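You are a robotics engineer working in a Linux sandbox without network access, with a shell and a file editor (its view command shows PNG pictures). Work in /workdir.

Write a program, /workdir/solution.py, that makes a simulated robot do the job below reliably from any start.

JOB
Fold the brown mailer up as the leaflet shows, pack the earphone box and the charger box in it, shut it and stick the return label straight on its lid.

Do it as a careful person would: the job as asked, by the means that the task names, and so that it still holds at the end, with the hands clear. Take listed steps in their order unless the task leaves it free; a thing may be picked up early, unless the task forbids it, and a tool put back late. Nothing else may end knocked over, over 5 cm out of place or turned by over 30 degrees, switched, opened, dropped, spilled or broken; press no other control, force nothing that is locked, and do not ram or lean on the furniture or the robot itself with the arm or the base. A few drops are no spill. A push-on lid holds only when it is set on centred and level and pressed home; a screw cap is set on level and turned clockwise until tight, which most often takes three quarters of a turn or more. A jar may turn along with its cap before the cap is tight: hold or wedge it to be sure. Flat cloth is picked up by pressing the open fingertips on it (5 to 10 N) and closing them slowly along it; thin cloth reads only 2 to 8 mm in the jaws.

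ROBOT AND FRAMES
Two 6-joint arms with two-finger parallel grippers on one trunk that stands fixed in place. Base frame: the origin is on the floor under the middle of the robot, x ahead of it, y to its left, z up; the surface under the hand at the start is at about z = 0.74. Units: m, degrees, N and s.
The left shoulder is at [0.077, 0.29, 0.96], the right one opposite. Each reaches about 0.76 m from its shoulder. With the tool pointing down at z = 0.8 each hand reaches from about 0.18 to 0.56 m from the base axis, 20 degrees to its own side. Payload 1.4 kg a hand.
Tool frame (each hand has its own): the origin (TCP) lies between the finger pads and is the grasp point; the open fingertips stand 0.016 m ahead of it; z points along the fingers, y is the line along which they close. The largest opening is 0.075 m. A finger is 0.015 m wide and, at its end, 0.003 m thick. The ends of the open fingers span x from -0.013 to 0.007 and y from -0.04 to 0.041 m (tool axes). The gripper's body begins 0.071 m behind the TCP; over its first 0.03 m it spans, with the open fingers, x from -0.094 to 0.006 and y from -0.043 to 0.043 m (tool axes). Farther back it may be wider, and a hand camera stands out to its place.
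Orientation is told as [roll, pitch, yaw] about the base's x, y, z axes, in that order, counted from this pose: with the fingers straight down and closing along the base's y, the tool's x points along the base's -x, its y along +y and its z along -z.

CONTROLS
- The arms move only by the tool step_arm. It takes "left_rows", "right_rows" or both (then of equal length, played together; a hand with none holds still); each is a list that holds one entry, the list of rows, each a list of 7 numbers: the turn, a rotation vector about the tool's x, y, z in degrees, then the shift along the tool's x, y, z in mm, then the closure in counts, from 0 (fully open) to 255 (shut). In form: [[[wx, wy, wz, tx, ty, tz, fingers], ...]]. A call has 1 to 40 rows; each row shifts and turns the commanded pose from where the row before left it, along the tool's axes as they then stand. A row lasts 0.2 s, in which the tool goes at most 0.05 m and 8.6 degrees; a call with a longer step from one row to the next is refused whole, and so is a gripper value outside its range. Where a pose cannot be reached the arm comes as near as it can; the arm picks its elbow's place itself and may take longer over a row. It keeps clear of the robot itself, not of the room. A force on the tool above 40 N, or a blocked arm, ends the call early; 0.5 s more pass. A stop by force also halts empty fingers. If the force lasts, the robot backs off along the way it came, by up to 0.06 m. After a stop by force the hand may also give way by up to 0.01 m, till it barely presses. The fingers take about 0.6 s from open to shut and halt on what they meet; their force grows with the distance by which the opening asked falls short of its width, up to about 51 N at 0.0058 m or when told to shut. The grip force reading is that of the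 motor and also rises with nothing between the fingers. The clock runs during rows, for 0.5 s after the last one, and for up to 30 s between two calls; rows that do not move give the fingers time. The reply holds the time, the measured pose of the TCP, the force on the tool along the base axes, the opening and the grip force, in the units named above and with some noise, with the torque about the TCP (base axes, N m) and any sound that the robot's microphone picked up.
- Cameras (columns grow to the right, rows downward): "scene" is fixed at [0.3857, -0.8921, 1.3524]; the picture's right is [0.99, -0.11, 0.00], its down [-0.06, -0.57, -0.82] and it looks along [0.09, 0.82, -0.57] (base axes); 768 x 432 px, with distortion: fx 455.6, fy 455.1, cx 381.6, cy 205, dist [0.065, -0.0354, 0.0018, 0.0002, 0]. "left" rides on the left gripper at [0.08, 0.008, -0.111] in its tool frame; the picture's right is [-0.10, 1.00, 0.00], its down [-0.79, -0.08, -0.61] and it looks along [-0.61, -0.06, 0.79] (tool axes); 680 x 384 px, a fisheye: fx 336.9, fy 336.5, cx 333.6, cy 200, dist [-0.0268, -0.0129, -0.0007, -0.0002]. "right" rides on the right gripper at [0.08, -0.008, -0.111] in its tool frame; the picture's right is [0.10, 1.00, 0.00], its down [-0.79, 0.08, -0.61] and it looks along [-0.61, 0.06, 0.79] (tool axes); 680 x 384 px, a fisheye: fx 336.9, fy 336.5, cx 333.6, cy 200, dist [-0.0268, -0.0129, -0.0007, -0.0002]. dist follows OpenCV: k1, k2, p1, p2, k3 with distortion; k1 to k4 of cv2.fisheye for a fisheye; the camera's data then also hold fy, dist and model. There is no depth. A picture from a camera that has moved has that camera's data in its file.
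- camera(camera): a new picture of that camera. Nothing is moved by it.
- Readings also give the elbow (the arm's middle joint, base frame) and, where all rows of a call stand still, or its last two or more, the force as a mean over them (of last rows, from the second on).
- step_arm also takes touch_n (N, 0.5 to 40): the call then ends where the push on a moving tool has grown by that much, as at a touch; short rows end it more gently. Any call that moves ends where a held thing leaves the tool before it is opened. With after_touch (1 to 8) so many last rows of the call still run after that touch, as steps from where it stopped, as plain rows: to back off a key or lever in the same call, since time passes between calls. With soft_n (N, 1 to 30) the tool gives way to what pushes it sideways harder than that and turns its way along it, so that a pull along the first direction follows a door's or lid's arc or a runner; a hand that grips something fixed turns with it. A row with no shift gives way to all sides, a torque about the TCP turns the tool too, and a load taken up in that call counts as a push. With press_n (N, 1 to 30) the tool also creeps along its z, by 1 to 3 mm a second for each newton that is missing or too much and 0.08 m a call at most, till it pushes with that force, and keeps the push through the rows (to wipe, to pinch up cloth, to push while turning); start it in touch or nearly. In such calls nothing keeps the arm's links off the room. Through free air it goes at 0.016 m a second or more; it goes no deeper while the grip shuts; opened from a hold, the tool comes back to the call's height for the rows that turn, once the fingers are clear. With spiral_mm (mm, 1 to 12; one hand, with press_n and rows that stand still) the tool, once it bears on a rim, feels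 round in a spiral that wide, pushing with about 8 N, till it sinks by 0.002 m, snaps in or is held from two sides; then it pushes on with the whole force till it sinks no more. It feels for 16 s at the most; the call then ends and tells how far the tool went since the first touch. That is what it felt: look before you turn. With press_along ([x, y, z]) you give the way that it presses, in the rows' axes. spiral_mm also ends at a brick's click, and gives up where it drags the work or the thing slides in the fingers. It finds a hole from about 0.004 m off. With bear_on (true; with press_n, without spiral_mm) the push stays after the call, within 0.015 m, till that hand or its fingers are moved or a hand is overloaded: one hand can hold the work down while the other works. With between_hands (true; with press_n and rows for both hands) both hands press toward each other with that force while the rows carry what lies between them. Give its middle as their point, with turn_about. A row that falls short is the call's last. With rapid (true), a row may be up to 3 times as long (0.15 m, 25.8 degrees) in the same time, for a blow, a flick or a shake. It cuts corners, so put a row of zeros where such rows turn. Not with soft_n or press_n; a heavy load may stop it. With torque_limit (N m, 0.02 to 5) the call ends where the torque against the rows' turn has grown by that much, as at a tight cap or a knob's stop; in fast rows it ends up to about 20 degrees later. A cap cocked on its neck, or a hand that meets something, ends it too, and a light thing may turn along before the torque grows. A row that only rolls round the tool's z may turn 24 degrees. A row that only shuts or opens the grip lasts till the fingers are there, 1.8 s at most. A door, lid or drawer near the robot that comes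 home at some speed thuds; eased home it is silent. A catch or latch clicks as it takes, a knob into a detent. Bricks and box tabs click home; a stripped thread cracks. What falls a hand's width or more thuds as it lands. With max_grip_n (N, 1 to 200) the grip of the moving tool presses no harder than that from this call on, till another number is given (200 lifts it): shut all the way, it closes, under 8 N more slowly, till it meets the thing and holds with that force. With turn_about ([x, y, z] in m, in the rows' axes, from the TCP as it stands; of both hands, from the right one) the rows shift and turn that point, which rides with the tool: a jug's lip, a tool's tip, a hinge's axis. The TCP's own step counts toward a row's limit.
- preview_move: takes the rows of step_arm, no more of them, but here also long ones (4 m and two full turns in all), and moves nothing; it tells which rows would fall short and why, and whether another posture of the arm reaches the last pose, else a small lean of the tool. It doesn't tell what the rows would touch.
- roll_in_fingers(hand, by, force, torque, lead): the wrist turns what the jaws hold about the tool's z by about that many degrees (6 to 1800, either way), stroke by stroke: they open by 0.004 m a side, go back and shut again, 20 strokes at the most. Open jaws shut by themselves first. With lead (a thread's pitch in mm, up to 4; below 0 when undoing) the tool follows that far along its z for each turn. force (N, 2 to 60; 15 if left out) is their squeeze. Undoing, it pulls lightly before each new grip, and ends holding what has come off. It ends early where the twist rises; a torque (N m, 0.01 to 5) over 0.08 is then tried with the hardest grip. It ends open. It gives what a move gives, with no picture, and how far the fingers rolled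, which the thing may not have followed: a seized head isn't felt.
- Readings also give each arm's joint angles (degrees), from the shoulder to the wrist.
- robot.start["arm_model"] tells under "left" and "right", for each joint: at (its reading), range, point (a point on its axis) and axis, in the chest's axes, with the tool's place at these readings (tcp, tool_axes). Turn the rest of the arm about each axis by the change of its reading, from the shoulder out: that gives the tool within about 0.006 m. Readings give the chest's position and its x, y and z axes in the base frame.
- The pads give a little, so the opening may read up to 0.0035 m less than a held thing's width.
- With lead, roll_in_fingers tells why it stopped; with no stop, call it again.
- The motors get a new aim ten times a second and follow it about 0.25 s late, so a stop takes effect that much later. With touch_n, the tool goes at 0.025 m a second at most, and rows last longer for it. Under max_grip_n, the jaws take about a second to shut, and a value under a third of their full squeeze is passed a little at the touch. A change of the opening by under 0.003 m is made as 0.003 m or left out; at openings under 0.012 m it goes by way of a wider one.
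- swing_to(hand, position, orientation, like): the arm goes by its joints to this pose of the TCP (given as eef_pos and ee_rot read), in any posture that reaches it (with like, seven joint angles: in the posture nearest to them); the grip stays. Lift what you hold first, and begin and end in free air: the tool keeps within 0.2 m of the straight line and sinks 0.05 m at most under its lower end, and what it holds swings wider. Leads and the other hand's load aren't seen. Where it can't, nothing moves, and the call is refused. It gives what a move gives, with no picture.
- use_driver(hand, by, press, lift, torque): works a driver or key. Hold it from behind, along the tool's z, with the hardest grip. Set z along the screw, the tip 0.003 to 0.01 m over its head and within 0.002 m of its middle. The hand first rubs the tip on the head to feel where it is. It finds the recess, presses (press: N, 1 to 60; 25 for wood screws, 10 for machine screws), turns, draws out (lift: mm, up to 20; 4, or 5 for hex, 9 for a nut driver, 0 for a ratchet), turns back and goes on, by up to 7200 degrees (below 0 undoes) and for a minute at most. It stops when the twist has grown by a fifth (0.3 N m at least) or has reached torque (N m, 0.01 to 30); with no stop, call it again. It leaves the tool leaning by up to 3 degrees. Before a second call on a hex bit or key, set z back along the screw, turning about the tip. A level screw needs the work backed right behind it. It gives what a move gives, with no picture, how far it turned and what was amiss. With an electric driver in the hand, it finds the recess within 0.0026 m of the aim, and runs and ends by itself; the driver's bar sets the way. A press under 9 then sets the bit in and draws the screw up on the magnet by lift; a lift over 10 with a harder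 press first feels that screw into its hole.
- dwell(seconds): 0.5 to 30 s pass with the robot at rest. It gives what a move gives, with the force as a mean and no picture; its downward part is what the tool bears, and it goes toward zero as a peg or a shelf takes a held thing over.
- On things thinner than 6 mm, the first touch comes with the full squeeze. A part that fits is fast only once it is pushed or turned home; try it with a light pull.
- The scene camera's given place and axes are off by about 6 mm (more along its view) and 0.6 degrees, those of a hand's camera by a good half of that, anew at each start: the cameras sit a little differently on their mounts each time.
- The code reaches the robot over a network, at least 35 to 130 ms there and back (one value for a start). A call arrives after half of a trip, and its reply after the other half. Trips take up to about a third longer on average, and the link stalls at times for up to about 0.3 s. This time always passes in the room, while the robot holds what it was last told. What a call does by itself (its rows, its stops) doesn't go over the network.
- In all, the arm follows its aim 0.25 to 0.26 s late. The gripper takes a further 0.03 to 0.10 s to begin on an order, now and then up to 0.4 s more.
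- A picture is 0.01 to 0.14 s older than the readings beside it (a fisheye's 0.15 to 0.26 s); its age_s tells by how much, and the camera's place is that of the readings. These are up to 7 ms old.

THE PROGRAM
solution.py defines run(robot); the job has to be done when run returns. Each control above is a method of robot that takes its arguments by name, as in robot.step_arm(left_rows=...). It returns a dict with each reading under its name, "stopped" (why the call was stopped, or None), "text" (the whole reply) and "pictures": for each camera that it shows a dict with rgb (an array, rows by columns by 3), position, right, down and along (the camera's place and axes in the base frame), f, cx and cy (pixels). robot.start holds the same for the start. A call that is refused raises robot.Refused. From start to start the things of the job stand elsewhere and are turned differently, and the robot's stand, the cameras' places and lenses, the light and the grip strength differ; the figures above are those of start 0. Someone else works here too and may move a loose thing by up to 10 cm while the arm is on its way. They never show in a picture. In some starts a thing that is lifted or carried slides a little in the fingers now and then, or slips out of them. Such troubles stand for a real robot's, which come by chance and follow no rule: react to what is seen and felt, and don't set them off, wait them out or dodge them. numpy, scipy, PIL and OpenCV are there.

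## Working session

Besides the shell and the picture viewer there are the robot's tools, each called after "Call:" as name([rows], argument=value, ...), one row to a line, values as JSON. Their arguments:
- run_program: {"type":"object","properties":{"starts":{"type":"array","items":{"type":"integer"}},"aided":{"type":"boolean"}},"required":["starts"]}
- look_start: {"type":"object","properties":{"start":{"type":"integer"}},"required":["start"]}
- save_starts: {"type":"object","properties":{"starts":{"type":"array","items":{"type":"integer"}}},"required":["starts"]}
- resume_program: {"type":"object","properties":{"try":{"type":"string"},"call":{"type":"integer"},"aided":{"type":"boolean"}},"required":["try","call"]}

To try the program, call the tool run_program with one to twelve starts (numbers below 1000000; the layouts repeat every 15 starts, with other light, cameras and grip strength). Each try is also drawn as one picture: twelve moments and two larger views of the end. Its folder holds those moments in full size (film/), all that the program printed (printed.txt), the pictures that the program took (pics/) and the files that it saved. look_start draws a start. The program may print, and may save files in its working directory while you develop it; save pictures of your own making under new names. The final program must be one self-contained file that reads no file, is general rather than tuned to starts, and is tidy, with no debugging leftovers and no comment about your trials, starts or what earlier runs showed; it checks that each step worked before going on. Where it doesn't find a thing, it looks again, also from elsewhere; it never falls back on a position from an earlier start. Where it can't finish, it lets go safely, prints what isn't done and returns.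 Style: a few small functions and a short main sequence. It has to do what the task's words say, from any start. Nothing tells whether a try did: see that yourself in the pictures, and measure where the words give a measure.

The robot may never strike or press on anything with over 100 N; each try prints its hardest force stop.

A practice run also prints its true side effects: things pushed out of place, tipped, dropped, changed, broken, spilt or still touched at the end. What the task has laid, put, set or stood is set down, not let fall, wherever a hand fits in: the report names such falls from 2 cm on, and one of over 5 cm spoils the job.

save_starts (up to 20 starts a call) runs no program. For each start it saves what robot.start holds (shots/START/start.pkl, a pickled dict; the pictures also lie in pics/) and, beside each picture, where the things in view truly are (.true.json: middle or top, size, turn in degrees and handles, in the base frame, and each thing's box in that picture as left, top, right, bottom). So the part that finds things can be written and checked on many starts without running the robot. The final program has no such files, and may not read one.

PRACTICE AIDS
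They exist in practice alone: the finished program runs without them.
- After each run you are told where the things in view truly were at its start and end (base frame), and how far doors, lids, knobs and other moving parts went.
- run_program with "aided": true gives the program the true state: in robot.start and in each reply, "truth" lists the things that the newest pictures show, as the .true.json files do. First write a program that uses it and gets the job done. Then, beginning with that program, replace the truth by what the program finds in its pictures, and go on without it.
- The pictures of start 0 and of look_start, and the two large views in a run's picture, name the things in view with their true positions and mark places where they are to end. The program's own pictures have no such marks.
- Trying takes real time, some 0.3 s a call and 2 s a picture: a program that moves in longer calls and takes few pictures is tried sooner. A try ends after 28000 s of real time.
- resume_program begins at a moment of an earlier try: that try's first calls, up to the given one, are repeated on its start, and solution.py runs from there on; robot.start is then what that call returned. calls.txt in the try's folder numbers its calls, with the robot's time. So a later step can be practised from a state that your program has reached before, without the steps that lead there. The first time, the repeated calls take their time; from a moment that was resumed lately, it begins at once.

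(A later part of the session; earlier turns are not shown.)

```bash
cd /workdir; cat job.py
```

```text
import contextlib
import re
from see import *

# ---------------------------------------------------------------- moving and looking
FAST = dict(speed=45, spin=8)
WIDE = dict(slide=(20, 5), reaches=(40, 30, 20, 12, 8, 5, 4, 4))
FREE = np.zeros(6)


class Hand(Arm):
    """An arm that works at the mailer. In the places given to it, +X is the mailer's side that is its own.

    A waypoint is a pose of the tool with the force and torque that it is to push with there."""

    def __init__(self, start, side):
        super().__init__(start, side)
        self.flip = np.diag([-self.sign, 1, 1.])
        self.box, self.shift = np.eye(4), np.zeros(3)

    def at(self, x, y, z, yaw=0, pitch=0, lean=0, finger=0, push=(0, 0, 0), twist=(0, 0, 0), roll=0, spin=0, box=None):
        """A waypoint: a fingertip at (x, y, z) mm, the wrist pitched toward the camera and leaning outward."""
        R = rx(roll) @ rz(yaw) @ ry(lean) @ rx(pitch) @ rz(spin) @ NATURAL
        p = (np.array([x, y, z]) - R @ (6.5, -finger, 16)) * MM
        torque = np.cross(R @ (6.5, -finger, 0) * MM, push) + twist
        box = self.box if box is None else box
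        M, B = pose(self.flip @ R @ np.diag([1, -self.sign, 1]), self.flip @ p), box[:3, :3] @ self.flip
        return box @ M, np.r_[B @ push, -self.sign * B @ torque]

    def over(self, place, z, push=(0, 0, 0), pitch=0):
        """A waypoint z mm over a place on the table, with the tool tilted as far as the reach asks."""
        x, y = place[:2] - self.points[0, :2]
        pitch = max(pitch, np.interp(np.hypot(x, y), [.3, .45, .66], [0, 15, 45]))
        box = on_table(*place[:2], np.degrees(np.arctan2(y, x)) - 90)
        return self.at(0, 0, z, pitch=pitch, push=self.flip @ box[:3, :3].T @ push, box=box)

    def tip(self, finger=0, M=None):
        M = self.now if M is None else M
        return self.flip @ apply(inv(self.box) @ M, (.0065, self.sign * finger * MM, .016)) / MM

    def route(self, waypoints, speed, spin):
        steps, (A, a) = [], (self.goal, self.push)
        for B, b in waypoints:
            count = int(np.ceil(max(np.linalg.norm(B[:3, 3] - A[:3, 3]) / MM / speed, np.linalg.norm(b - a) / 4,
                                    np.degrees(np.linalg.norm(turn_of(B @ inv(A)))) / spin, 1)))
            steps += [(blend(A, B, t), a + (b - a) * t) for t in np.arange(1, count + 1) / count]
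            A, a = B, b
        return steps

    def home(self):
        aside = max(.33, self.sign * self.box[1, 3] + .28)
        return pose(ry(-10) @ DOWN, (.31, self.sign * aside, .97)), FREE

    def stay(self):
        return self.goal, self.push

    def shifted(self, x, y, z):
        return pose(p=self.box[:3, :3] @ self.flip @ (x, y, z) * MM) @ self.goal, FREE


def on_table(x, y, yaw):
    return pose(rz(yaw), (x, y, TABLE))


def raised(waypoint, by):
    return pose(p=(0, 0, by * MM)) @ waypoint[0], FREE


def counts(opening):
    return int(round(SHUT * (1 - min(opening, 75) / 75)))


def arc(angle):
    """The unit vectors along and across a panel that is folded by this angle: (outward, up) each."""
    c, s = np.cos(np.radians(angle)), np.sin(np.radians(angle))
    return np.array([c, s]), np.array([-s, c])


def require(condition, trouble):
    if not condition:
        raise Failed(trouble)


class Job:
    """The robot, and what it knows of the table and of the mailer's pose and creases."""

    def __init__(self, robot):
        self.robot, self.site = robot, Site()
        self.hands = self.left, self.right = Hand(robot.start, 'left'), Hand(robot.start, 'right')
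        self.white = {name: table_colour(picture) for name, picture in robot.start['pictures'].items()}
        self.box, self.angles, self.done, self.heard = np.eye(4), {}, set(), ''

    def call(self, name, **arguments):
        reply = getattr(self.robot, name)(**arguments)
        self.reply = reply  #dev
        self.heard += ''.join(re.findall('heard: .*', reply['text']))
        for hand in self.hands:
            hand.read(reply)
        return reply

    def move(self, paths, speed=30, spin=5., **options):
        """Takes each hand along its waypoints, together."""
        steps = {hand: hand.route(waypoints, speed, spin) for hand, waypoints in paths.items()}
        count, done = max(map(len, steps.values())), 0
        while done < count:
            rows, belongs, before = {hand: [] for hand in steps}, [], [dict(vars(hand)) for hand in self.hands]
            while done < count and len(belongs) < 34:
                moves = {hand: hand.advance(*path[min(done, len(path) - 1)]) for hand, path in steps.items()}
                parts = 1 + int(max(max(np.linalg.norm(S[:3, 3]) / .048, np.linalg.norm(turn_of(S)) / .145) for S in moves.values()))
                belongs += [done] * parts
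                done += 1
                self.worst = max(self.worst, *(hand.shortfall for hand in steps))  #dev
                if len(belongs) > 40 or any(hand.shortfall > .04 for hand in steps):
                    for hand, state in zip(self.hands, before):
                        vars(hand).update(state)
                    raise Failed('a place is out of reach')
                for hand, S in moves.items():
                    rows[hand] += hand.rows(S, parts)
            reply = self.call('step_arm', **{hand.side + '_rows': [r] for hand, r in rows.items()}, **options)
            if reply['stopped']:
                for hand in self.hands:
                    steps.setdefault(hand, [hand.stay()])
                    hand.take_up()
                require('left the tool' in reply['text'], 'a move was stopped')
                done = belongs[int(re.search(r'stopped in row (\d+)', reply['text'])[1]) - 1] if 'stopped in row' in reply['text'] else done - 1
            elif 'out of reach' in reply['text']:
                for hand in steps:
                    if hand.side + ' hand out of reach' in reply['text']:
                        hand.guess_aim()

    def go(self, hand, *waypoints, grip=None, **options):
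        if grip is not None:
            hand.grip = grip
        self.move({hand: waypoints}, **options)

    def insist(self, hand, waypoints, holder=None, **options):
        """Goes from waypoint to waypoint; the arms stiffen by as much as they are off their places."""
        if holder:
            holder.extra, holder.wanted = holder.extra + holder.wanted - holder.q, holder.q
        for waypoint in waypoints:
            self.move({hand: [waypoint], **({holder: [holder.stay()]} if holder else {})}, **options)
            for h in filter(None, (hand, holder)):
                h.extra = np.clip(h.extra + .7 * (h.wanted - h.q), -EFFORT, EFFORT)

    def relax(self):
        self.left.extra, self.right.extra = np.zeros((2, 6))

    def swing(self, hand, q):
        """Takes the arm through free air to these joint angles; its commanded pose is then known anew."""
        M = hand.fk(q)
        self.call('swing_to', hand=hand.side, position=M[:3, 3].tolist(), like=np.insert(np.degrees(q), 2, 0).tolist(),
                  orientation=Rotation.from_matrix(M[:3, :3] @ DOWN).as_euler('xyz', degrees=True).tolist())
        hand.take_up()
        hand.aim, hand.wanted, hand.unsure = M, q, False

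    def picture(self, name):
        """A new picture, in colours relative to the table's, with the camera's pose."""
        picture, hand = self.call('camera', camera=name)['pictures'][name], getattr(self, name, None)
        rgb, camera = picture['rgb'] / self.white[name], camera_pose(picture)
        if hand:
            camera = hand.now @ hand.mount
            rgb[hidden(picture, hand)] = np.nan
        return {**picture, 'raw': picture['rgb'], 'rgb': rgb, 'pose': camera}

    def view(self, hand):
        """A picture from a hand that has come to rest."""
        for _ in range(4):
            before = hand.reading
            self.go(hand, hand.stay())
            if np.linalg.norm((hand.reading - before)[:3, 3]) < 1.5 * MM:
                break
        if not hand.push.any() and not hand.extra.any() and (hand.unsure or np.linalg.norm((hand.now - hand.goal)[:3, 3]) > 9 * MM):
            self.tell(hand, 'DESYNC')  #dev
            with contextlib.suppress(self.robot.Refused):
                self.swing(hand, hand.wanted)
        return self.picture(hand.side)

    def place(self, box):
        """Takes the mailer to lie there, and carries over what each hand had found of its own error."""
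        for hand in self.hands:
            hand.box = box @ inv(self.box) @ hand.box
        self.box = box

    def look(self, hand, loose=None, slide=(2, 1), reaches=(16, 10, 6, 4, 4)):
        """Finds the mailer anew, as this hand has to reach for it, and measures the loose creases."""
        picture, box = self.view(hand), self.box
        camera = picture['pose']
        seen, slid, angles, count, share = track(picture, inv(box) @ camera, self.angles, loose or {}, (3, .8), slide, reaches)
        if share < .4:
            guess = find_mailer(picture, self.angles, box)[1]
            other = track(picture, inv(guess) @ camera, self.angles, loose or {}, (3, .8), **WIDE)
            self.note('second guess', count, share, other[3:], guess[:2, 3] / MM, heading(guess))  #dev
            if other[3] > 1.5 * count and other[4] > .4:
                box, (seen, slid, angles, count, share) = guess, other
        self.fit = count, share  #dev
        if count < 40 or share < .28:
            return False
        self.place(box @ slid)
        R, tip = self.box[:3, :3], apply(hand.now, (0, 0, .016))
        hand.box = pose(R, tip - R @ apply(seen @ inv(camera), tip))
        self.angles = angles
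        return True

    def fresh(self, step):
        """Whether this part of the work is still to be done."""
        return step not in self.done
```

```bash
cd /workdir; cat plan.py dev.py
```

```text
from job import *

# ---------------------------------------------------------------- getting to know the table
SIGHTS = [(70, -20, 170, 0, 20, 10), (150, 0, 110, 0, 0, 35), (130, 130, 120, 0, 25, 30), (110, 60, 110, 90, 0, 0), (10, -10, 110, -20, 25, 0),
          (90, 40, 170, 90, 60, 0), (130, 20, 110, 0, 10, -20), (50, -30, 110, 90, 20, 25), (120, 0, 130, 45, 10, 0),
          (90, -30, 110, -35, 30, 25), (130, 0, 120, 70, 40, 0), (40, 0, 120, 20, 35, 20), (180, -20, 110, -10, 5, 0)]
OVERVIEWS = [('right', 250, 400, 210, 0, 15), ('right', 330, 380, 220, 90, 10), ('left', 300, 380, 230, 90, 10), ('left', 120, 400, 200, 0, 15),
             ('left', 0, 460, 190, -25, 30), ('left', 200, 480, 190, 0, 25), ('left', 120, 290, 230, 0, 0), ('left', 220, 300, 180, 60, 0)]
EDGES = {'near': (180, (.08, .33), [0]), 'left': (90, (.2, .55), [0]), 'right': (-90, (.22, .55), [0]), 'leaflet': (0, (.1, .45), range(-21, 22, 3))}
SURE = {'earphone box': .6, 'charger box': .55, 'label': .38}


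def fit_arms(job, sightings):
    """Fits the arms' joint offsets, their cameras' mounts and the blank's place to the sightings."""
    mounts = [pose(p=hand.shift) @ hand.given_mount for hand in job.hands]

    def miss(x):
        box, out = nudge(job.box, (x[24], x[25], 0, 0, 0, x[26])), []
        for hand, q, seen in sightings:
            i = job.hands.index(hand)
            E = inv(box @ seen) @ hand.fk(q + x[12 * i:12 * i + 6]) @ nudge(mounts[i], x[12 * i + 6:12 * i + 12])
            out += [*(apply(E, (0, 0, .15)) - (0, 0, .15)) / MM, *np.degrees(turn_of(E)) * 3]
        return np.r_[out, x / np.r_[([.04] * 6 + [.0005] * 3 + [.005] * 3) * 2, .01, .01, .02]]

    fit = least_squares(miss, np.r_[job.left.offset, FREE, job.right.offset, np.zeros(9)], loss='soft_l1', f_scale=2, x_scale=.01, ftol=1e-3)
    for i, hand in enumerate(job.hands):
        hand.offset, hand.mount = fit.x[12 * i:12 * i + 6], nudge(mounts[i], fit.x[12 * i + 6:12 * i + 12])
    job.place(nudge(job.box, (fit.x[24], fit.x[25], 0, 0, 0, fit.x[26])))
    return np.abs(fit.fun[:-27].reshape(-1, 6)).max(1)


def calibrate(job):
    """Finds the flat blank, and learns from many views of it where the hands and their cameras truly are."""
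    found = [find_mailer(job.picture('scene'), {})]
    job.move({hand: [hand.home()] for hand in job.hands}, **FAST)
    for name in ('scene', 'right', 'left'):
        if max(score for score, _ in found) < .7:
            found.append(find_mailer(job.picture(name), {}))
    score, box = max(found, key=lambda f: f[0])
    require(score > .3, 'the blank is not to be seen')
    job.place(box)
    sightings, (x, y, _) = [], apply(box, (0, .05, 0))
    for hand, span in ((job.right, (-.24, -.1)), (job.left, (-.1, -.04))):
        pictures, middle = [], on_table(np.clip(x - .05, .37, .41), np.clip(y, *span), -90)
        for waypoint in [w for w in (hand.at(*sight, box=middle) for sight in SIGHTS) if hand.room(w[0]) > 0][:9]:
            job.go(hand, waypoint, **FAST)
            picture, first = job.view(hand), not any(h is hand for h, *_ in sightings)
            blank = find_mailer(picture, {}, job.box)[1] if first else job.box
            seen, _, _, count, share = track(picture, inv(blank) @ picture['pose'], {}, {}, (20, 4), (1, 1), (40, 30, 30, 20, 12, 8, 5, 4, 4))
            pictures.append(picture)
            if count > 80 and share > .5:
                sightings.append((hand, hand.q + hand.bias(hand.q) - hand.offset, seen))
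                if first:
                    fit_arms(job, sightings)
        hand.shift = mount_shift(pictures, hand)
        job.go(hand, hand.home(), **FAST)
        job.note('sights', hand.side, len(pictures), sum(h is hand for h, *_ in sightings), hand.shift / MM)  #dev
        require(sum(h is hand for h, *_ in sightings) >= 4, 'the blank was seen too seldom')
    misses = fit_arms(job, sightings)
    job.note('calibrated', misses, job.box[:2, 3] / MM, heading(job.box), job.where(), *(np.degrees(h.offset) for h in job.hands))  #dev
    require(np.sort(misses)[-2] < 7, 'the views of the blank disagree')


def survey(job):
    """Finds the small boxes, the label, the leaflet's foot and the table's edges."""
    pictures, best, site = [], {}, job.site
    for side, *view in OVERVIEWS:
        hand = getattr(job, side)
        job.move({h: [hand.at(*view, box=on_table(0, 0, -90)) if h is hand else h.home()] for h in job.hands}, **FAST)
        pictures.append(job.view(hand))
        if side == 'left':
            for name in SURE:
                best[name] = max(best.get(name, (0, None)), find(pictures[-1], name), key=lambda f: f[0])
        if len(pictures) >= 4 and all(best[name][0] > SURE[name] + .1 for name in SURE):
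            break
    job.go(hand, hand.home(), **FAST)
    for name, (score, place) in best.items():
        require(score > SURE[name], f'the {name} is not to be seen')
        site.things[name] = place
    pictures.append(job.picture('scene'))
    for name, (outward, span, turns) in EDGES.items():
        edge = find_edge(pictures[:-1], outward, span, turns)
        edge = find_edge(pictures, outward, span, turns) if edge is None else edge
        site.edges[name] = on_table(.47, -.1, outward) @ pose(p=(np.mean(span), 0, 0)) if edge is None else edge
        job.note(name, '%.2f' % find_edge.top, site.edges[name][:2, 3] / MM, heading(site.edges[name]))  #dev
    job.note('things', [(n, '%.2f' % s, p[:2, 3] / MM, round(heading(p))) for n, (s, p) in best.items()])  #dev


# ---------------------------------------------------------------- choosing where to work

def lack(margins, wanted):
    """The cost of keeping less than the wanted margin, by the smallest along the last axis."""
    return np.maximum(wanted - margins.min(-1), 0) ** 2


def spread(poses, points):
    """The points, carried by each of the poses."""
    return points @ poses[..., :3, :3].swapaxes(-1, -2) + poses[..., None, :3, 3]


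def swept(work):
    """The points, in the mailer's frame, through which the hands pass low down in this work."""
    points = []
    for hand, waypoints in work:
        poses = [inv(hand.box) @ M for M, _ in waypoints]
        points += [apply(blend(A, B, t), hand_points()) for A, B in zip(poses, poses[1:] + poses[-1:]) for t in (0, .5)]
    points = np.concatenate(points)
    return points[np.unique(np.floor(points / .02), axis=0, return_index=True)[1]]


def best_pose(job, work, outline, bearing, liked, boxes=()):
    """The pose of the mailer that suits this work best; and by how much (mm) its present pose falls short of that."""
    points = np.r_[swept(work), outline]
    points = points[(points[:, 2] < .15) & (np.hypot(*points[:, :2].T) > .06)]

    def cost(poses):
        room = np.concatenate([hand.room(poses[:, None] @ np.array([inv(hand.box) @ M for M, _ in waypoints])) for hand, waypoints in work], 1)
        clear, support = job.site.clearance(spread(poses, points), boxes), job.site.support(spread(poses, bearing))
        best_pose.parts = room, clear.min(1), support.min(1)  #dev
        return lack(room, 14) + lack(clear, 16) + 2 * lack(support, 14)

    options = []
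    for yaw in range(-135, -59, 5):
        poses = np.array([on_table(x, y, yaw) for x in np.arange(.33, .47, .01) for y in np.arange(-.32, .03, .02)])
        costs = cost(poses) + (((poses - liked)[:, :2, 3] / .02) ** 2).sum(1) + ((yaw - heading(liked)) / 5) ** 2
        options.append((costs.min(), poses[costs.argmin()]))
    best = min(options, key=lambda option: option[0])[1]
    present, least = np.sqrt(cost(np.array([job.box, best])))
    job.note('best pose', best[:2, 3] / MM, round(heading(best)), 'cost %.0f now %.0f' % (least, present), 'room %.0f @%d clear %.0f support %.0f' % (best_pose.parts[0][1].min(), best_pose.parts[0][1].argmin(), best_pose.parts[1][1], best_pose.parts[2][1]))  #dev
    return best, present - least


def slide_path(job, target):
    """Poses that take the flat blank to the target, clear of the feeder and the leaflet and without tipping off the table."""
    middle = np.array([0, .05, 0])
    start, end, turning = apply(job.box, middle), apply(target, middle), wrap(heading(target) - heading(job.box))
    options = []
    for turning in {turning, turning - 360 * np.sign(turning) * (abs(turning) > 150)}:
        for bulge in [(x, y, 0) for x in np.arange(-.12, .13, .02) for y in np.arange(-.16, .09, .02)]:
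            t = np.linspace(0, 1, 25)
            places = start + np.outer(t, end - start) + np.outer(np.sin(np.pi * t), bulge)
            path = np.array([pose(rz(heading(job.box) + turning * k), p) @ pose(p=-middle) for k, p in zip(t, places)])
            points = spread(path, RIM[::6])
            cost = lack(job.site.clearance(points), 22) + lack(points[..., 0] / MM, 130) + lack(job.site.support(places[:, None]), 80)
            options.append((cost.mean() + np.linalg.norm(bulge) / MM / 4 + abs(turning) / 10, path))
    return min(options, key=lambda option: option[0])[1]


def slide_spots(job, poses, spots):
    """The two spots at which the hands can best press on the mailer while it goes through these poses."""
    clouds, costs = {}, {}
    for hand in job.hands:
        places = spread(poses, spots).swapaxes(0, 1)
        tools = np.array([[hand.over(p, 3)[0] for p in path] for path in places])
        clouds[hand] = spread(tools, hand_points(0))
        costs[hand] = lack(hand.room(tools), 14) + lack(job.site.support(places), 25) + lack(job.site.clearance(clouds[hand]).min(-1), 15)

    def cost(pair):
        a, b = clouds[job.left][pair[0]], clouds[job.right][pair[1]]
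        gaps = np.linalg.norm(a[:, :, None] - b[:, None], axis=-1).ravel() / MM
        apart = (a[:, 0, 1] - b[:, 0, 1]) / MM
        return costs[job.left][pair[0]] + costs[job.right][pair[1]] + lack(gaps, 75) + lack(apart, 260) / 100

    pair = min(np.ndindex(len(spots), len(spots)), key=cost)
    job.note('spots', spots[list(pair), :2].ravel() / MM, 'cost %.0f' % cost(pair) ** .5)  #dev
    return dict(zip(job.hands, spots[list(pair)]))


def slide(job, path, spots, force=7):
    """Presses a fingertip of each hand on the card and slides the mailer along the path, stroke by stroke."""
    def distance(A, B):
        return np.linalg.norm(apply(A, spots) - apply(B, spots), axis=1).max() / MM

    for hand in job.hands:
        hand.grip = SHUT
    for _ in range(12):
        if distance(job.box, path[-1]) < 12:
            return
        ahead = path[np.argmin([distance(job.box, P) for P in path]):]
        goal = [P for i, P in enumerate(ahead) if i == 0 or distance(job.box, P) < 170 and abs(wrap(heading(P) - heading(job.box))) < 38][-1]
        chosen = slide_spots(job, np.array([blend(job.box, goal, t) for t in (0, .5, 1)]), spots)
        job.move({h: [raised(h.stay(), max(0, 110 - h.tip()[2])), h.over(apply(job.box, chosen[h]), 110)] for h in job.hands}, max_grip_n=200, **FAST)
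        job.move({h: [h.over(apply(job.box, chosen[h]), z, (0, 0, -f)) for z, f in ((25, 0), (14, 0), (8, 0), (3, 1), (3, 4), (3, force))]
                  for h in job.hands}, speed=35, spin=7)
        for _ in range(3):
            start = job.box
            held = {h: apply(inv(start) @ h.goal, (.0065, 0, .016)) for h in job.hands}
            tracks = {h: [apply(blend(start, goal, t), held[h]) for t in np.linspace(0, 1, 7)] for h in job.hands}
            job.move({h: [h.over(b, 3, .55 * force * unit(b - a + 1e-9) - (0, 0, force)) for a, b in zip(tracks[h], tracks[h][1:])]
                      + [h.over(tracks[h][-1], 3, (0, 0, -force))] for h in job.hands}, speed=15)
            job.place(blend(start, goal, .85))
            job.note('stroke to', goal[:2, 3] / MM, round(heading(goal)))  #dev
            seen = job.look(job.right, **WIDE) or job.look(job.left, **WIDE)
            if not seen or distance(goal, path[-1]) > 1 or not 7 < distance(job.box, goal) < 40:
                break
        job.move({h: [h.shifted(0, 0, 0), h.shifted(0, 0, 110)] for h in job.hands})
        require(seen or job.look(job.right, **WIDE), 'the mailer was lost from sight')
    raise Failed('the mailer does not slide')


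# ---------------------------------------------------------------- the small boxes

def on_box(hand, place, grasp, z, down=0, x=0, y=0):
    """The waypoint of a grip on a small box's long sides; the grasp is the tool's yaw and pitch."""
    yaw, pitch = grasp
    back = 14 * np.cos(np.radians(yaw))
    return hand.at(x, y - back, z + .22 * max(0, -pitch), yaw, pitch, push=(0, 0, -down), box=place)


def grasp_cost(job, hand, name, places, grasp, others):
    """How badly this grasp suits a small box at each of these places."""
    tools = places[:, None] @ np.array([on_box(hand, np.eye(4), grasp, z)[0] for z in (3, 60, 110)])
    points = spread(tools, hand_points(BOXES[name][0] + 16)).reshape(len(places), -1, 3)
    clear = job.site.clearance(points, [n for n in others if n != name])
    if job.angles:
        clear = np.minimum(clear, np.minimum(outside(job.box, points, (-97, -60, -99), (97, 60, 72)), outside(job.box, points, (-140, 52, 70), (140, 62, 240))))
    return lack(hand.room(tools), 10) + 3 * lack(clear, 8)


def find_again(job, hand, name):
    """Finds a small box or the label near where it was, from where the hand is; tells how far (mm) it has moved."""
    was = job.site.things[name]
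    score, place = find(job.view(hand), name, (was[:2, 3] - .18, was[:2, 3] + .18))
    job.note('find', name, '%.2f' % score, place[:2, 3] / MM, round(heading(place)), job.whereis(name))  #dev
    if score < SURE[name]:
        return None
    if abs(wrap(heading(place) - heading(was))) > 90:
        place = place @ pose(rz(180))
    job.site.things[name] = place
    return np.linalg.norm(apply(place, rectangle(.05, .08)) - apply(was, rectangle(.05, .08)), axis=1).max() / MM


def search(job, hand, name):
    """Looks for a small box or the label all over the table."""
    for _, *view in OVERVIEWS[2:]:
        job.go(hand, raised(hand.stay(), max(0, 200 - hand.tip()[2])), hand.at(*view, box=on_table(0, 0, -90)), grip=OPEN, **FAST)
        score, place = find(job.view(hand), name)
        if score > SURE[name] + .08:
            job.site.things[name] = place
            return
    raise Failed(f'the {name} is not to be seen')


def take_box(job, hand, name, grasp):
    """Picks a small box up; False if it is not where it was thought to be or is not held."""
    things, width = job.site.things, BOXES[name][0]
    job.go(hand, raised(hand.stay(), max(0, 130 - hand.tip()[2])), on_box(hand, things[name], grasp, 130), on_box(hand, things[name], grasp, 45), grip=OPEN, **FAST)
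    for _ in range(3):
        moved = find_again(job, hand, name)
        if moved is None:
            search(job, hand, name)
        if moved is None or moved > 30:
            return False
        if moved < 5 and hand.tip()[2] < 36:
            break
        job.go(hand, on_box(hand, things[name], grasp, 30))
    job.go(hand, *[on_box(hand, things[name], grasp, z) for z in (28, 28, 8, 3, 3)], grip=counts(width + 16), speed=15)
    job.go(hand, *[hand.stay()] * 3, grip=SHUT, max_grip_n=25)
    job.tell(hand, 'gripped')  #dev
    if abs(hand.opening / MM - width) < 5:
        return True
    job.go(hand, hand.stay(), raised(hand.stay(), 100), grip=OPEN)
    return False


def set_down(job, hand, name, at, floor=0):
    """Lowers a small box by the waypoints at(z, down), lets it go and rises."""
    job.go(hand, *[at(floor + z, down) for z, down in ((22, 0), (9, 0), (3, 1), (3, 3))], speed=18)
    held = abs(hand.opening / MM - BOXES[name][0]) < 6
    job.tell(hand, 'set down')  #dev
    job.go(hand, *[at(floor + 3, 0)] * 2, grip=counts(BOXES[name][0] + 7), max_grip_n=200)
    job.go(hand, at(floor + 28, 0), at(110, 0), speed=18)
    return held


def park(job, name, avoid, others):
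    """Sets a small box down clear of these points, where the left hand can take it up for packing."""
    hand, site, (width, length, _) = job.left, job.site, BOXES[name]
    for _ in range(4):
        places = np.array([on_table(x, y, yaw) for x in np.arange(.24, .62, .02) for y in np.arange(-.04, .34, .02) for yaw in (-170, -145, -120, -95, -70)])
        rim = spread(places, np.r_[rectangle(width, length), rectangle(width, 0), rectangle(0, length)] * MM)
        gaps = cKDTree(avoid[:, :2]).query(rim[..., :2])[0] / MM
        cost = lack(gaps, 35) + lack(site.clearance(rim, [n for n in others if n != name]), 25) + 3 * lack(site.support(rim), 20)
        cost += np.linalg.norm((places - site.things[name])[:, :3, 3], axis=1) / MM / 10
        places, cost = places[np.argsort(cost)[:300]], np.sort(cost)[:300]
        cost += np.minimum(grasp_cost(job, hand, name, places, PACKING, others), 400 if job.angles else 60)
        options = []
        for grasp in [(yaw, pitch) for yaw in (0, 180) for pitch in (-15, 0, 12, 25, 38)]:
            taking = grasp_cost(job, hand, name, site.things[name][None], grasp, others)[0]
            for ends in (places, places @ pose(rz(180))):
                total = cost + grasp_cost(job, hand, name, ends, grasp, others) + taking + abs(grasp[1] - 12) / 5
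                options.append((total.min(), grasp, ends[total.argmin()]))
        least, grasp, target = min(options, key=lambda option: option[0])
        job.note('park', name, grasp, target[:2, 3] / MM, round(heading(target)), 'cost %.0f' % least ** .5)  #dev
        if take_box(job, hand, name, grasp):
            job.go(hand, *[on_box(hand, P, grasp, z) for P, z in ((site.things[name], 15), (site.things[name], 95), (target, 95))], speed=30)
            site.things[name] = target
            if set_down(job, hand, name, lambda z, down: on_box(hand, target, grasp, z, down)):
                return
    raise Failed(f'the {name} could not be moved')


PACKING = (0, 25)
# development helpers (never part of the final program)
import pickle, os, time, glob, sys, builtins
from job import *
import job, model
def fmt(): np.set_printoptions(precision=1, suppress=True, linewidth=190)
def things(r): return {t['name']: t for t in r.get('truth', [])}
NAMES={'front wall':'front','back wall':'back','lid':'lid','tuck flap':'flap'}
def short(n):
    n=n.replace('brown mailer ','')
    return NAMES.get(n) or n.replace(' wall top',' top').replace(' wall','').replace('lid wing','wing')
def log(*a):
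    with open('log.txt','a') as f: print(*a,file=f)
class Dev(Job):
    calls=0; true={}; quiet=False; truth={}; pic=None
    def call(s, name, **kw):
        s.calls += 1; r = Job.call(s,name,**kw)
        if 't' in r:
            odd = [l[:230] for l in r['text'].split('\n') if not l.startswith(('left_', 'right_', 'chest', 't:','stops so far')) and 'joints allow a turn' not in l]
            if odd: log('  NOTE', s.calls, r['t'], odd)
        if name=='camera':
            s.truth=things(r); s.true={**s.true,**{short(n):t['now'] for n,t in s.truth.items() if 'now' in t}}
        return r
    def picture(s,name):
        s.pic=Job.picture(s,name); p={k:v for k,v in s.pic.items() if k not in('rgb','raw')}; h=getattr(s,name,None)
        pickle.dump(dict(p,t=s.reply['t'],white=s.white[name],name=name,truth=s.truth,box=s.box,hbox=h and h.box,angles=s.angles,opening=h and h.opening,mount=h and h.mount,jpg=cv2.imencode('.jpg',s.pic['raw'][...,::-1],[1,95])[1]),open('shot_%04d.pkl'%s.calls,'wb'))
        return s.pic
    def move(s,paths,**kw):
        s.worst=0; ok=Job.move(s,paths,**kw)
        if s.worst>.001: log('  IK SHORT',s.calls,round(s.worst*1000,1),[(h.side,np.degrees(h.wanted)) for h in paths])
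        s.dump(); return ok
    def dump(s):
        robot,pic,r=s.robot,s.pic,s.reply; s.robot=s.pic=s.reply=None
        try: pickle.dump(s, open('/workdir/state/%s.pkl' % key(r), 'wb'))
        finally: s.robot,s.pic,s.reply=robot,pic,r
    def where(s):
        m=s.truth.get('brown mailer') or s.truth.get('brown mailer inside')
        return 'true %s %s'%(np.array(m['centre'][:2])*1000,m['yaw']) if m else ''
    def look(s,hand,loose=None,**kw):
        old=hand.tip(); ok=Job.look(s,hand,loose,**kw)
        o,px,n,f,r=track.info
        log('look',s.calls,hand.side,ok,(f&(abs(r)<1)).sum(),'%.2f'%track.share,'moved',hand.tip()-old,'box',s.box[:2,3]*1000,'%.1f'%heading(s.box),s.where(),' '.join('%s %.0f(%.0f%s)'%(k,s.angles.get(k,0),s.true.get(k,-99),'' if k in map(short,s.truth) else '?') for k in loose or {}))
        import tt; cv2.imwrite('look_%04d.jpg'%s.calls,tt.draw(s.pic,inv(hand.box)@hand.now@hand.mount,s.angles))
        return ok
    def tell(s, hand, tag='', finger=0):
        if s.quiet: return
        log('%-8s' % tag, s.calls, hand.side[0], 'tip', hand.tip(finger), 'goal', hand.tip(finger,hand.goal), 'F', hand.flip@hand.box[:3, :3].T @ hand.force, 'op %.1f' % (hand.opening * 1000))
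    def ang(s, tag='', cams=('scene',), use=False):
        T = {}
        for c in cams: s.picture(c); T.update(s.truth)
        m = T.get('brown mailer', {}); fresh={short(n) for n in T}
        old=getattr(s,'shown',{}); at=(m.get('centre'), m.get('yaw'), m.get('tilt')); log('  ANG', tag, s.calls, at if at!=old.get('at') else '', ' '.join('%s=%.0f' % (n.replace('right ','R').replace('left ','L'), a) for n, a in sorted(s.true.items()) if n in fresh and abs(a-old.get(n,0)) > 1.5)); s.shown={**old,'at':at,**{n:a for n,a in s.true.items() if n in fresh and abs(a-old.get(n,0))>1.5}}
        if use: s.angles.update({n:a for n,a in s.true.items() if n in fresh})
        return T
def key(r): return '%.1f_%.4f_%.4f' % (r['t'], r['left_eef_pos'][0], r['right_eef_pos'][1])
def begin(robot,cls=Dev):
    fmt(); cv2.setNumThreads(1)
    if robot.start['t'] == 0: return cls(robot)
    me = np.array(key(robot.start).split('_'), float)
    f = min(glob.glob('/workdir/state/*.pkl'), key=lambda f: np.abs((np.array(f.split('/')[-1][:-4].split('_'), float) - me) * [.01, 1, 1]).sum())
    log('resume', f, me); s = pickle.load(open(f, 'rb')); s.robot = robot; s.left.read(robot.start); s.right.read(robot.start); s.reply=robot.start
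    return s
def shot(f):
    p=pickle.load(open(f,'rb')); p['raw']=cv2.imdecode(p['jpg'],1)[...,::-1].copy(); p['rgb']=p['raw']/p['white']
    if p['mount'] is not None:
        class A: opening=p['opening']; mount=p['mount']
        p['rgb'][hidden(p,A)]=np.nan
    return p
```

```bash
cd /workdir; cat ops.py
```

```text
from job import *


def hold(job, hand, x, y, force=18, look=True, **turned):
    """Presses the card to the table with both open fingertips."""
    job.go(hand, hand.at(x, y, 70, **turned), grip=OPEN)
    if look: job.look(hand)
    job.go(hand, *[hand.at(x, y, z, push=(0, 0, -f), **turned)
                   for z, f in ((25, 0), (14, 0), (9, 0), (5, 0), (3, 1), (3, 2), (3, 4), (3, force))], speed=20)


def let_go(job, hand, rise=70):
    job.go(hand, hand.shifted(0, 0, 0), hand.shifted(0, 0, rise))


def pry(job, hand, edge, yaw, side, width, top=50, squeeze=12, press=29, pitch=0, torque=.33, gap=4, dip=2.5):
    """One fingertip stands at the crease, the other grips the cut edge; the hand tips over with the panel."""
    way = side * rz(yaw)[:, 0]

    def at(z=0, angle=0, span=width, down=0, twist=0, out=0):
        return hand.at(*((*edge, 3 + z) - way * (span - out)), yaw=yaw, pitch=pitch, lean=side * (dip - angle),
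                       finger=-side * span / 2, push=(0, 0, -down), twist=np.cross(way, (0, 0, twist)))

    above = dict(span=75, out=gap)
    job.go(hand, hand.raised(at(45, **above), 60), at(45, **above), grip=OPEN)
    job.look(hand)
    job.go(hand, at(12, **above), at(12, **above))
    job.look(hand, reaches=(8, 5, 4, 4))
    job.go(hand, at(6, **above), at(2, **above), at(down=2, twist=-.07, **above), at(down=4, twist=-.2, **above))
    job.tell(hand, 'edge', side * 37.5)
    job.go(hand, at(down=4, twist=-.2), at(down=4, twist=-.2), grip=counts(width), max_grip_n=200)
    job.go(hand, at(down=press, twist=-.2))
    job.tell(hand, 'edge', side * hand.opening * 500)
    job.go(hand, *[at(down=press, twist=-.2)] * 2, grip=SHUT, max_grip_n=squeeze)
    job.tell(hand, 'edge', side * hand.opening * 500)
    if hand.opening / MM < width - 5.5:
        job.go(hand, at(), at(), at(40, **above), grip=OPEN)
        return False
    job.go(hand, *[at(0, a, down=np.interp(a, [10, 35], [press, 18]), twist=torque * min(1, a / 15)) for a in range(5, top + 1, 5)], spin=6)
    press = 18
    job.tell(hand, 'edge', side * hand.opening * 500); job.ang('top', (hand.side,))
    held = hand.opening / MM > width - 9; print('pry', hand.opening)
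    job.go(hand, *[at(0, a, down=press, twist=torque * max(0, 1 - (top - a) / 25)) for a in range(top - 5, top - 26, -5)], spin=6)
    job.go(hand, at(0, top - 25, down=press / 2), grip=counts(width + 5))
    job.go(hand, at(0, top - 25), at(60, top - 30))
    job.ang('set', (hand.side,), use=True)
    return held


def wall_pusher(hand, wall):
    """Waypoints of a finger that hooks a wall (the back wall by a wing) and pushes it over the base."""
    def at(a, load=0., out=0., down=0):
        u, n = arc(a)
        if wall == 'back':
            way, rim, r, slope, bite = 1, 164, np.interp(a, [90, 110, 130], [144, 105, 57]), np.interp(a, [25, 90], [106, 90]), 3
            x, turned = np.interp(a, [90, 115], [90, 45]), dict(pitch=slope - 90, lean=np.interp(a, [60, 120, 140], [28, 38, 25]))
        else:
            way, rim, r, slope, bite = -1, 67, np.interp(a, [15, 40, 85, 110], [54, 50, 50, 57]), 90, 4
            x, turned = -20, dict(yaw=90, pitch=15, finger=-37.5)
        tip = (56.5, 1.5) + rim * u - (rim - r) * arc(max(a, slope))[0] - np.interp(a, [40, 90], [0, 2]) * n + (out, 0)
        force = load * .26 / (r * MM) * n - np.interp(a, [45, 90], [bite, 0]) * u * (out == 0) - (0, down)
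        return hand.at(x, way * tip[0], tip[1], push=(0, way * force[0], force[1]), **turned)
    return at


def fold_wall(job, hand, wall, gap, grip, beyond, rest):
    """Pushes a wall far over the base, so that it stands upright when it has sprung back."""
    at, first, last = wall_pusher(hand, wall), job.angles[wall], 146
    job.go(hand, hand.raised(at(first, out=gap), 35), at(first, out=gap), at(first, out=gap / 2), at(first), at(first), speed=25, grip=grip, max_grip_n=200)
    job.tell(hand, 'bite', -37.5 * (grip == OPEN))
    job.go(hand, *[at(a, min(1, (a - first) / (14 + .6 * first))) for a in np.arange(first + 4, last, 6)], at(last, 1), *[at(last, 1, down=10)] * 2, speed=20)
    level = hand.tip()[2]
    for down in range(13, 32, 3):
        sunk = level - hand.tip()[2] - .3 * (down - 13)
        print('sunk', down, sunk, hand.force); job.ang('', ('left',))
        if sunk > beyond:
            break
        job.go(hand, *[at(last + sunk + 3, 1, down=down)] * 2)
    job.tell(hand, 'over', -37.5 * (grip == OPEN)); job.tell(job.left, 'held'); job.ang('', ('left', 'right', 'scene'))
    job.go(hand, *[at(a, min(1, (a - rest) / 20), out=.1) for a in np.linspace(last, rest, 8)], at(rest, out=12), hand.raised(at(rest, out=12), 60), speed=25)
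    job.angles[wall] = rest


WIDE = dict(slide=(20, 5), reaches=(40, 30, 20, 12, 8, 5, 4, 4))


def slide(job, target, spots, force=7):
    """Presses a fingertip of each hand on the card at its spot and slides the mailer to the target."""
    hands = (job.left, job.right)
    spots = dict(zip(hands, np.c_[spots, (0, 0)] * MM))
    for h in hands:
        h.grip = SHUT
    job.move({h: [h.over(apply(job.box, spots[h]), z, (0, 0, -f)) for z, f in ((80, 0), (25, 0), (14, 0), (8, 0), (3, 1), (3, 4), (3, force))]
              for h in hands}, speed=40, spin=7, max_grip_n=200)
    for _ in range(3):
        start = job.box
        if max(np.linalg.norm(apply(target, p) - apply(start, p)) for p in spots.values()) < 7 * MM:
            break
        held = {h: apply(inv(start) @ h.goal, (.0065, 0, .016)) for h in hands}
        paths = {h: [apply(blend(start, target, t), held[h]) for t in np.linspace(0, 1, 7)] for h in hands}
        job.move({h: [h.over(b, 3, .55 * force * unit(b - a + 1e-9) - (0, 0, force)) for a, b in zip(paths[h], paths[h][1:])]
                  + [h.over(paths[h][-1], 3, (0, 0, -force))] for h in hands}, speed=15)
        for h in hands: job.tell(h, 'there')
        job.place(blend(start, target, .85))
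        job.look(job.right, **WIDE); job.ang()
    job.move({h: [h.shifted(0, 0, 0), h.shifted(0, 0, 80)] for h in hands})


def fold_walls(job):
    L, R = job.left, job.right
    job.go(R, R.home())
    hold(job, L, 205, 0, 26, yaw=90, pitch=35)
    any(pry(job, R, (111, 120.5), 90, 1, 64, top=53, dip=d) for d in (2.5, 3.5, 2))
    assert job.angles['back'] > 4
    any(pry(job, R, (45, -123), 90, -1, 66.5, top=53, dip=d) for d in (2.5, 3.5, 2))
    assert job.angles['front'] > 8
    fold_wall(job, R, 'front', 7, OPEN, 6.5, 80)
    job.angles.update({'right front ear': -35, 'left front ear': -35})
    fold_back(job)


def fold_back(job):
    L, R = job.left, job.right
    job.go(R, R.at(120, 50, 130), R.at(150, 160, 100, lean=20, pitch=25), grip=SHUT, max_grip_n=200)
    job.look(R, {'back': 4}, **WIDE)
    job.go(R, R.at(130, 225, 70, lean=28, pitch=28))
    job.look(R, {'back': 4})
    fold_wall(job, R, 'back', 10, SHUT, 2, 82)
    job.go(R, R.at(220, 80, 200, lean=20), R.at(230, 0, 150, 75, 30), R.at(190, 0, 100, 90, 30))
    job.angles.update({'right back ear': -10, 'left back ear': -10})
    job.look(R, {'back': 6, 'lid': 3, 'front': 6, 'right front ear': 10}, **WIDE); job.ang('', ('left', 'right', 'scene'))
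    job.save('walls')


EARS = {'front': ((-55, 75, 28, -16), (-25, 75, 28, -22), (-6, 75, 28, -26), (20, 75, 35, -24), (50, 75, 44, -16), (80, 60, 44, 16), (105, 60, 44, 18), (130, 60, 42, 24), (158, 60, 35, 24)),
        'back': ((-40, -20, -10, 48), (-10, -20, -10, 48), (20, -30, -10, 48), (50, -40, -8, 42), (80, -45, -5, 40), (105, -45, 0, 40), (130, -45, 6, 40), (158, -45, 8, 40))}


def fold_ear(job, hand, end):
    """Sweeps an ear round with a fingertip, low down so that its wall is hardly loaded."""
    way, table = (1 if end == 'back' else -1), np.array(EARS[end])

    def at(a, force=0., out=0, up=0):
        u, n = arc(a)
        x, y = 38 * u - 5 * n
        turned = [np.interp(a, table[:, 0], column) for column in table.T[1:]]
        return hand.at(90 + x + out, way * (58.5 - y), 10 + up, *turned, push=(force * n[0], -way * force * n[1], 0))

    first, last = table[0, 0], table[-1, 0]
    side = 40 * (end == 'back')
    job.go(hand, at(first, out=10 + side, up=100), at(first, out=side, up=40), at(first), grip=SHUT, speed=35, spin=7)
    job.tell(hand, 'ear')
    job.go(hand, *[at(a, np.interp(a, [-15, 15], [0, 2])) for a in np.linspace(first, last, 15)], at(last, 2), spin=6)
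    job.tell(hand, 'ear'); job.ang('', (hand.side,))
    job.go(hand, *[at(a, np.interp(a, [90, 158], [0, 1.8])) for a in (140, 120, 100, 80)], at(80, out=20, up=10), at(80, out=50, up=70), spin=7)
    job.angles[hand.side + ' ' + end + ' ear'] = 85
    job.ang('', (hand.side,))


def fold_ears(job, hand):
    fold_ear(job, hand, 'back')
    fold_ear(job, hand, 'front')
    job.go(hand, hand.at(150, 0, 100, 90, 30))
    job.look(hand, {'back': 6, 'front': 6, hand.side + ' back ear': 10, hand.side + ' front ear': 10}); job.ang()


def on_front(hand, wall=90, tilt=0, up=0, down=0):
    """The waypoint of a pinch on the front wall; the mailer may be tilted about the hand's own side."""
    box = hand.box @ pose(p=(0, 0, up * MM)) @ hinged(ry(-hand.sign * tilt), (-hand.sign * 95, 0, 0))
    return hand.at(50, -56.5, 36, 90, 30, push=(0, 0, -down), box=box @ hinged(rx(90 - wall), (0, -56.5, 1.5)))


def take_front(job, hand):
    """Pinches the front wall from above."""
    job.go(hand, on_front(hand, 85, up=70), grip=counts(44), max_grip_n=200)
    job.look(hand, {'back': 8, 'front': 8})
    wall = job.angles['front']
    job.go(hand, on_front(hand, wall, up=40), on_front(hand, wall), on_front(hand, wall))
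    job.go(hand, *[hand.stay()] * 4, grip=SHUT)
    job.tell(hand, 'pinch')


def on_lid(hand, wall=90, out=0, down=0, upright=False):
    """The waypoint of a pinch on the lid from the side."""
    y, z = (56.5, 1.5) + 134 * arc(wall)[0]
    return hand.at(77 + out, y, z + .3 * out, 90, 52, push=(0, 0, -down), roll=0 if upright else wall - 90)


def take_lid(job, hand):
    job.go(hand, on_lid(hand, job.angles['back'], 75, upright=True), grip=OPEN, max_grip_n=200)
    job.look(hand, {'back': 8, 'front': 8})
    wall = job.angles['back']
    job.go(hand, *[on_lid(hand, wall + 3, out, upright=True) for out in (65, 0)])
    job.go(hand, *[on_lid(hand, a) for a in np.linspace((wall + 84) / 2, 84, 5)], grip=SHUT)
    job.angles['back'] = 84
    job.tell(hand, 'pinch')


def rising(hand, outer, bend, load=0., out=0, opening=0):
    """The waypoint of a finger that pushes on the inner wall, for these angles of the side's creases."""
    u, n = arc(outer + bend)
    x, z = (93.3, 1.5) + 70.4 * arc(outer)[0] + 67 * u - 22 * arc(max(outer + bend, 56))[0] - 1.5 * n + (out, 0)
    return hand.at(x, -6, z, 0, 35, 45, -3 - opening / 2, (load * n[0], 0, load * n[1]))


def astride(hand, z, opening, lean=0, inward=0., down=0.):
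    """The waypoint of a hand whose outer fingertip lies on the upright side wall."""
    return hand.at(95, -6, z, 0, 35, lean, opening / 2, (-inward, 0, -down))


def tilted(hand, waypoint, tilt, up):
    """The waypoint of a hand that holds the mailer, tilted about the hand's own side and lifted."""
    return hand.box @ pose(p=(0, 0, up * MM)) @ hinged(ry(-hand.sign * tilt), (-hand.sign * 95, 0, 0)) @ inv(hand.box) @ waypoint[0], np.zeros(6)


def raise_side(job, hand, holder, pressed):
    """Lifts the mailer, sets its side down on a finger and pushes that side upright."""
    held = holder.stay()
    job.go(hand, hand.raised(rising(hand, 9, 11, out=35), 60), grip=SHUT)
    job.look(hand)
    job.move({hand: [rising(hand, 9, 11, out=35)], holder: [tilted(holder, held, 4, 52)]}, speed=15, spin=3)
    job.ang('tilt', (hand.side, 'scene'))
    job.go(hand, rising(hand, 9, 11, out=10), rising(hand, 9, 11), rising(hand, 9, 11))
    job.tell(hand, 'hook', -3)
    job.move({hand: [rising(hand, 9, 11, f) for f in (0, 0, .5, 1, 1.5)], holder: [tilted(holder, held, t, 13 * t) for t in (3, 2, 1, 0)] + [pressed]})
    job.tell(hand, 'landed', -3); job.ang('', (hand.side,))
    job.go(hand, *[rising(hand, a, 18, 2.2) for a in (15, 24, 33, 42)], speed=20)
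    job.tell(hand, 'half', -3); job.tell(holder); job.ang('', (hand.side,))
    job.go(hand, rising(hand, 46, 18, 2.3, opening=25), rising(hand, 50, 18, 2.3, opening=50), *[rising(hand, a, 18, 2.4, opening=64) for a in (55, 64, 73, 82, 90)], speed=20, grip=counts(64))
    job.tell(hand, 'up', -35); job.ang('', (hand.side,))
    job.go(hand, rising(hand, 91, 32, 3, opening=64), rising(hand, 91, 45, 3, opening=64), astride(hand, 55, 64, 45, 3, 1), speed=14)
    job.tell(hand, 'span', 32); job.ang('', (hand.side,))


def latch_side(job, hand):
    """Rolls the inner wall over the ears, squeezes the two layers together and drags the tabs down into their slots."""
    for z, opening, lean, down in ((55, 64, 30, 2.5), (54, 64, 15, 2.5), (50, 58, 4, 2.5), (42, 50, 0, 2.5), (30, 42, 0, 2), (20, 36, 0, 1), (20, 26, 0, 0), (20, 16, 0, -1)):
        job.go(hand, *[astride(hand, z, opening, lean, 1.5 * (z > 25), down)] * 2, grip=counts(opening))
        job.tell(hand, 'astride', opening / 2); job.ang('', (hand.side,))
    job.go(hand, *[astride(hand, 22, 9, down=-1)] * 3, grip=SHUT, max_grip_n=200)
    job.tell(hand, 'squeeze', 5); job.ang('', (hand.side,))
    job.go(hand, *[astride(hand, 22, 9)] * 3, max_grip_n=9)
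    job.heard = ''
    for down in (12, 16, 20, 23):
        job.go(hand, *[astride(hand, 20, 9, down=down)] * 2)
        job.tell(hand, 'press', 5); job.ang('', (hand.side,))
        if job.heard.count('click') > 1:
            break
    job.go(hand, astride(hand, 20, 9))
    job.angles.update({hand.side + ' ' + name: a for name, a in (('outer', 90), ('top', 81), ('inner', 99), ('front ear', 90), ('back ear', 90))})


def raise_back(job, hand, last=96):
    at, first = wall_pusher(hand, 'back'), job.angles['back']
    job.go(hand, hand.raised(at(first, out=25), 50), at(first, out=25), at(first, out=10), at(first), speed=25, grip=SHUT, max_grip_n=200)
    job.go(hand, *[at(a, .3) for a in np.linspace(first + 5, last, 6)], at(last, .3), speed=20)
    job.tell(hand, 'back'); job.ang('', (job.right.side, 'scene'))
    job.go(hand, at(85), at(75, out=15), hand.raised(at(75, out=15), 40), hand.at(230, 80, 150, 0, 20, 20))
    job.ang('', (job.right.side, 'scene'), use=True)


def raise_front(job, hand):
    at, first = wall_pusher(hand, 'front'), job.angles['front']
    job.go(hand, hand.raised(at(first, out=15), 50), at(first, out=15), at(first, out=5), speed=25, grip=OPEN, max_grip_n=200)
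    job.go(hand, *[at(a, .3, out=.1) for a in np.linspace(first, 95, 4)], at(95, .3, out=.1), speed=20)
    job.go(hand, at(88, out=.1), at(85, out=10), hand.raised(at(85, out=10), 70))
    job.ang('', (hand.side, 'scene'), use=True)


def carry_box(job, hand, target):
    """Carries the mailer by the side wall that the hand grips."""
    held = inv(job.box) @ hand.goal
    job.go(hand, *[(pose(p=(0, 0, up * MM)) @ box @ held, np.zeros(6)) for box, up in ((job.box, 0), (job.box, 20), (target, 20), (target, 8), (target, 0))], speed=15, spin=3, max_grip_n=30)
    job.place(target)


def fork(hand, x, y, z, push=(0, 0, 0), opening=55):
    """The waypoint of the front finger of a hand that reaches in from the side."""
    return hand.at(x, y, z, 90, 70, finger=-opening / 2, push=push)


def fold_flap(job, hand, holder):
    def at(a, load=0., out=0):
        u, n = arc(a)
        up, forward = 49 * u - 3 * n
        return fork(hand, 55 + out, 56.5 - forward + np.interp(a, [30, 90], [4, 0]), 178.5 + up, (0, -load * n[1] - load * .15, load * n[0]))

    job.go(hand, at(-25, out=70), at(-25), at(-5), grip=counts(55), max_grip_n=200)
    job.insist(hand, [at(a, np.interp(a, [0, 20], [1, 5])) for a in (5, 15, 25, 40, 55, 70, 85, 100, 113, 125, 134)], holder)
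    job.ang('flap', ('right', 'scene'))
    job.relax()
    job.move({hand: [at(125, 2), at(110, 1), at(90), at(65), at(65, out=60)], holder: [holder.stay()]})
    job.angles['flap'] = 80


def on_wing(hand, a, load=0., up=0):
    u, n = arc(a)
    x, forward = 42 * u - 3 * n
    return fork(hand, 86 + x, 56.5 - forward + np.interp(a, [30, 90], [4, 0]), 116 + up, (load * n[0], -load * n[1], 0))


def fold_wing(job, hand, holder):
    """Sweeps a wing round and pinches it flat on the lid, so that it stands square when it has sprung back."""
    job.go(hand, on_wing(hand, -25, up=65), on_wing(hand, -25), on_wing(hand, -5), grip=counts(55), max_grip_n=200)
    job.insist(hand, [on_wing(hand, a, np.interp(a, [0, 20], [1, 4])) for a in (5, 15, 30, 45, 60, 75, 90, 105, 120, 132, 132)], holder)
    job.ang('wing', (hand.side, 'scene'))
    job.go(hand, *[fork(hand, 57, 36, 116, (-2, 2, 0), 30)] * 2, grip=counts(30))
    job.relax()
    job.move({hand: [fork(hand, 57, 53, 116, opening=6)] * 4, holder: [holder.stay()]}) if not setattr(hand, 'grip', SHUT) else 0
    job.tell(hand, 'flat'); job.ang('flat', (hand.side, 'scene'))


def free_wing(job, hand):
    job.go(hand, *[fork(hand, 57, 36, 116, opening=30)] * 2, grip=counts(30), max_grip_n=200)
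    job.go(hand, *[on_wing(hand, a) for a in (132, 120, 105, 90, 75)], fork(hand, 140, 15, 125), grip=counts(55), speed=12)
    job.angles[hand.side + ' wing'] = 95


def on_corner(hand, lid, flap, spare=0, down=0, up=0):
    """The waypoint and the opening of a hand with one fingertip on the flap and one on the lid, or spare mm short of it."""
    (u, n), (v, m) = arc(lid), arc(lid + flap)
    front = 110 * u + 36 * v - 1.5 * m
    height, span = front - 74 * u + 1.5 * n
    opening = np.hypot(height, span) + spare
    return hand.at(8, 56.5 - front[1], 68.5 + front[0] + up, 90, 20, finger=-opening / 2, push=(0, 0, -down),
                   roll=max(-6, np.degrees(np.arctan2(-height, span)))), opening


def shut_lid(job, hand):
    """Tips the lid over by its flap, pinches the flap in, leads it behind the front wall and presses the lid home."""
    rest = job.angles['flap']
    job.go(hand, *[on_corner(hand, 0, rest, 4, up=up)[0] for up in (35, 10, 3)], grip=counts(62), max_grip_n=200)
    for path in (((0, 0, 0), (4, 6, 2), (9, 14, 3), (14, 22, 4)), ((20, 24, 3.5), (27, 24, 3))):
        job.go(hand, *[on_corner(hand, a, rest + b, 15, f)[0] for a, b, f in path], speed=8)
        job.tell(hand, 'tip over', -31); job.ang('', ('left',))
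    for lid, flap in ((30, 100), (32, 110), (35, 120), (45, 120), (55, 120), (61, 120), (67, 120)):
        waypoint, opening = on_corner(hand, lid, flap, down=3.3)
        job.go(hand, waypoint, waypoint, grip=counts(opening))
        job.tell(hand, 'corner', -opening / 2); job.ang('', ('left',))
    job.go(hand, *[hand.at(8, -12, z, 90, 20, finger=opening / 2, push=(0, 0, -f), roll=30) for z, opening, f in ((96, 60, 4), (90, 60, 5))], grip=counts(60))
    job.tell(hand, 'open', 30); job.ang('', ('left',))
    job.go(hand, hand.shifted(0, 0, 0), hand.at(8, -5, 130, 90, 20), grip=OPEN)
    job.ang('free', ('left',))
    job.go(hand, *[hand.at(8, -5, z, 90, 20, push=(0, 0, -f)) for z, f in ((105, 1), (85, 3), (75, 5), (70, 8), (70, 12))], speed=12)
    job.tell(hand, 'home'); job.ang('home', ('left', 'scene'))
    let_go(job, hand)


def pack(job, hand, item, width, x):
    """Takes a small box by its long sides and sets it down in the mailer."""
    def at(z, box, x=0, y=0, down=0):
        return hand.at(x, y - 14, z, 0, 25, box=box, push=(0, 0, -down))

    job.go(hand, at(110, item), at(50, item), grip=OPEN, speed=40, spin=7)
    job.view(hand)
    job.go(hand, at(20, item), at(8, item), at(3, item), at(3, item), speed=15)
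    job.go(hand, *[at(3, item)] * 4, grip=SHUT, max_grip_n=25)
    job.tell(hand, 'gripped')
    job.go(hand, at(20, item), at(100, item), at(100, hand.box, x, -5), speed=25)
    job.look(hand, {'lid': 3}); job.tell(hand, 'over'); print(job.truth)
    job.go(hand, *[at(z, hand.box, x, -5, f) for z, f in ((90, 0), (25, 0), (12, 0), (6, 1), (6, 3))], speed=15)
    job.tell(hand, 'down'); job.ang('', (hand.side,))
    job.go(hand, *[at(6, hand.box, x, -5)] * 2, grip=counts(width + 7))
    job.go(hand, at(30, hand.box, x, -5), at(110, hand.box, x, -5), speed=15)
    T = job.ang('', (hand.side,)); print([(n, t['centre'], t['yaw']) for n, t in T.items() if n.endswith('box')])
```

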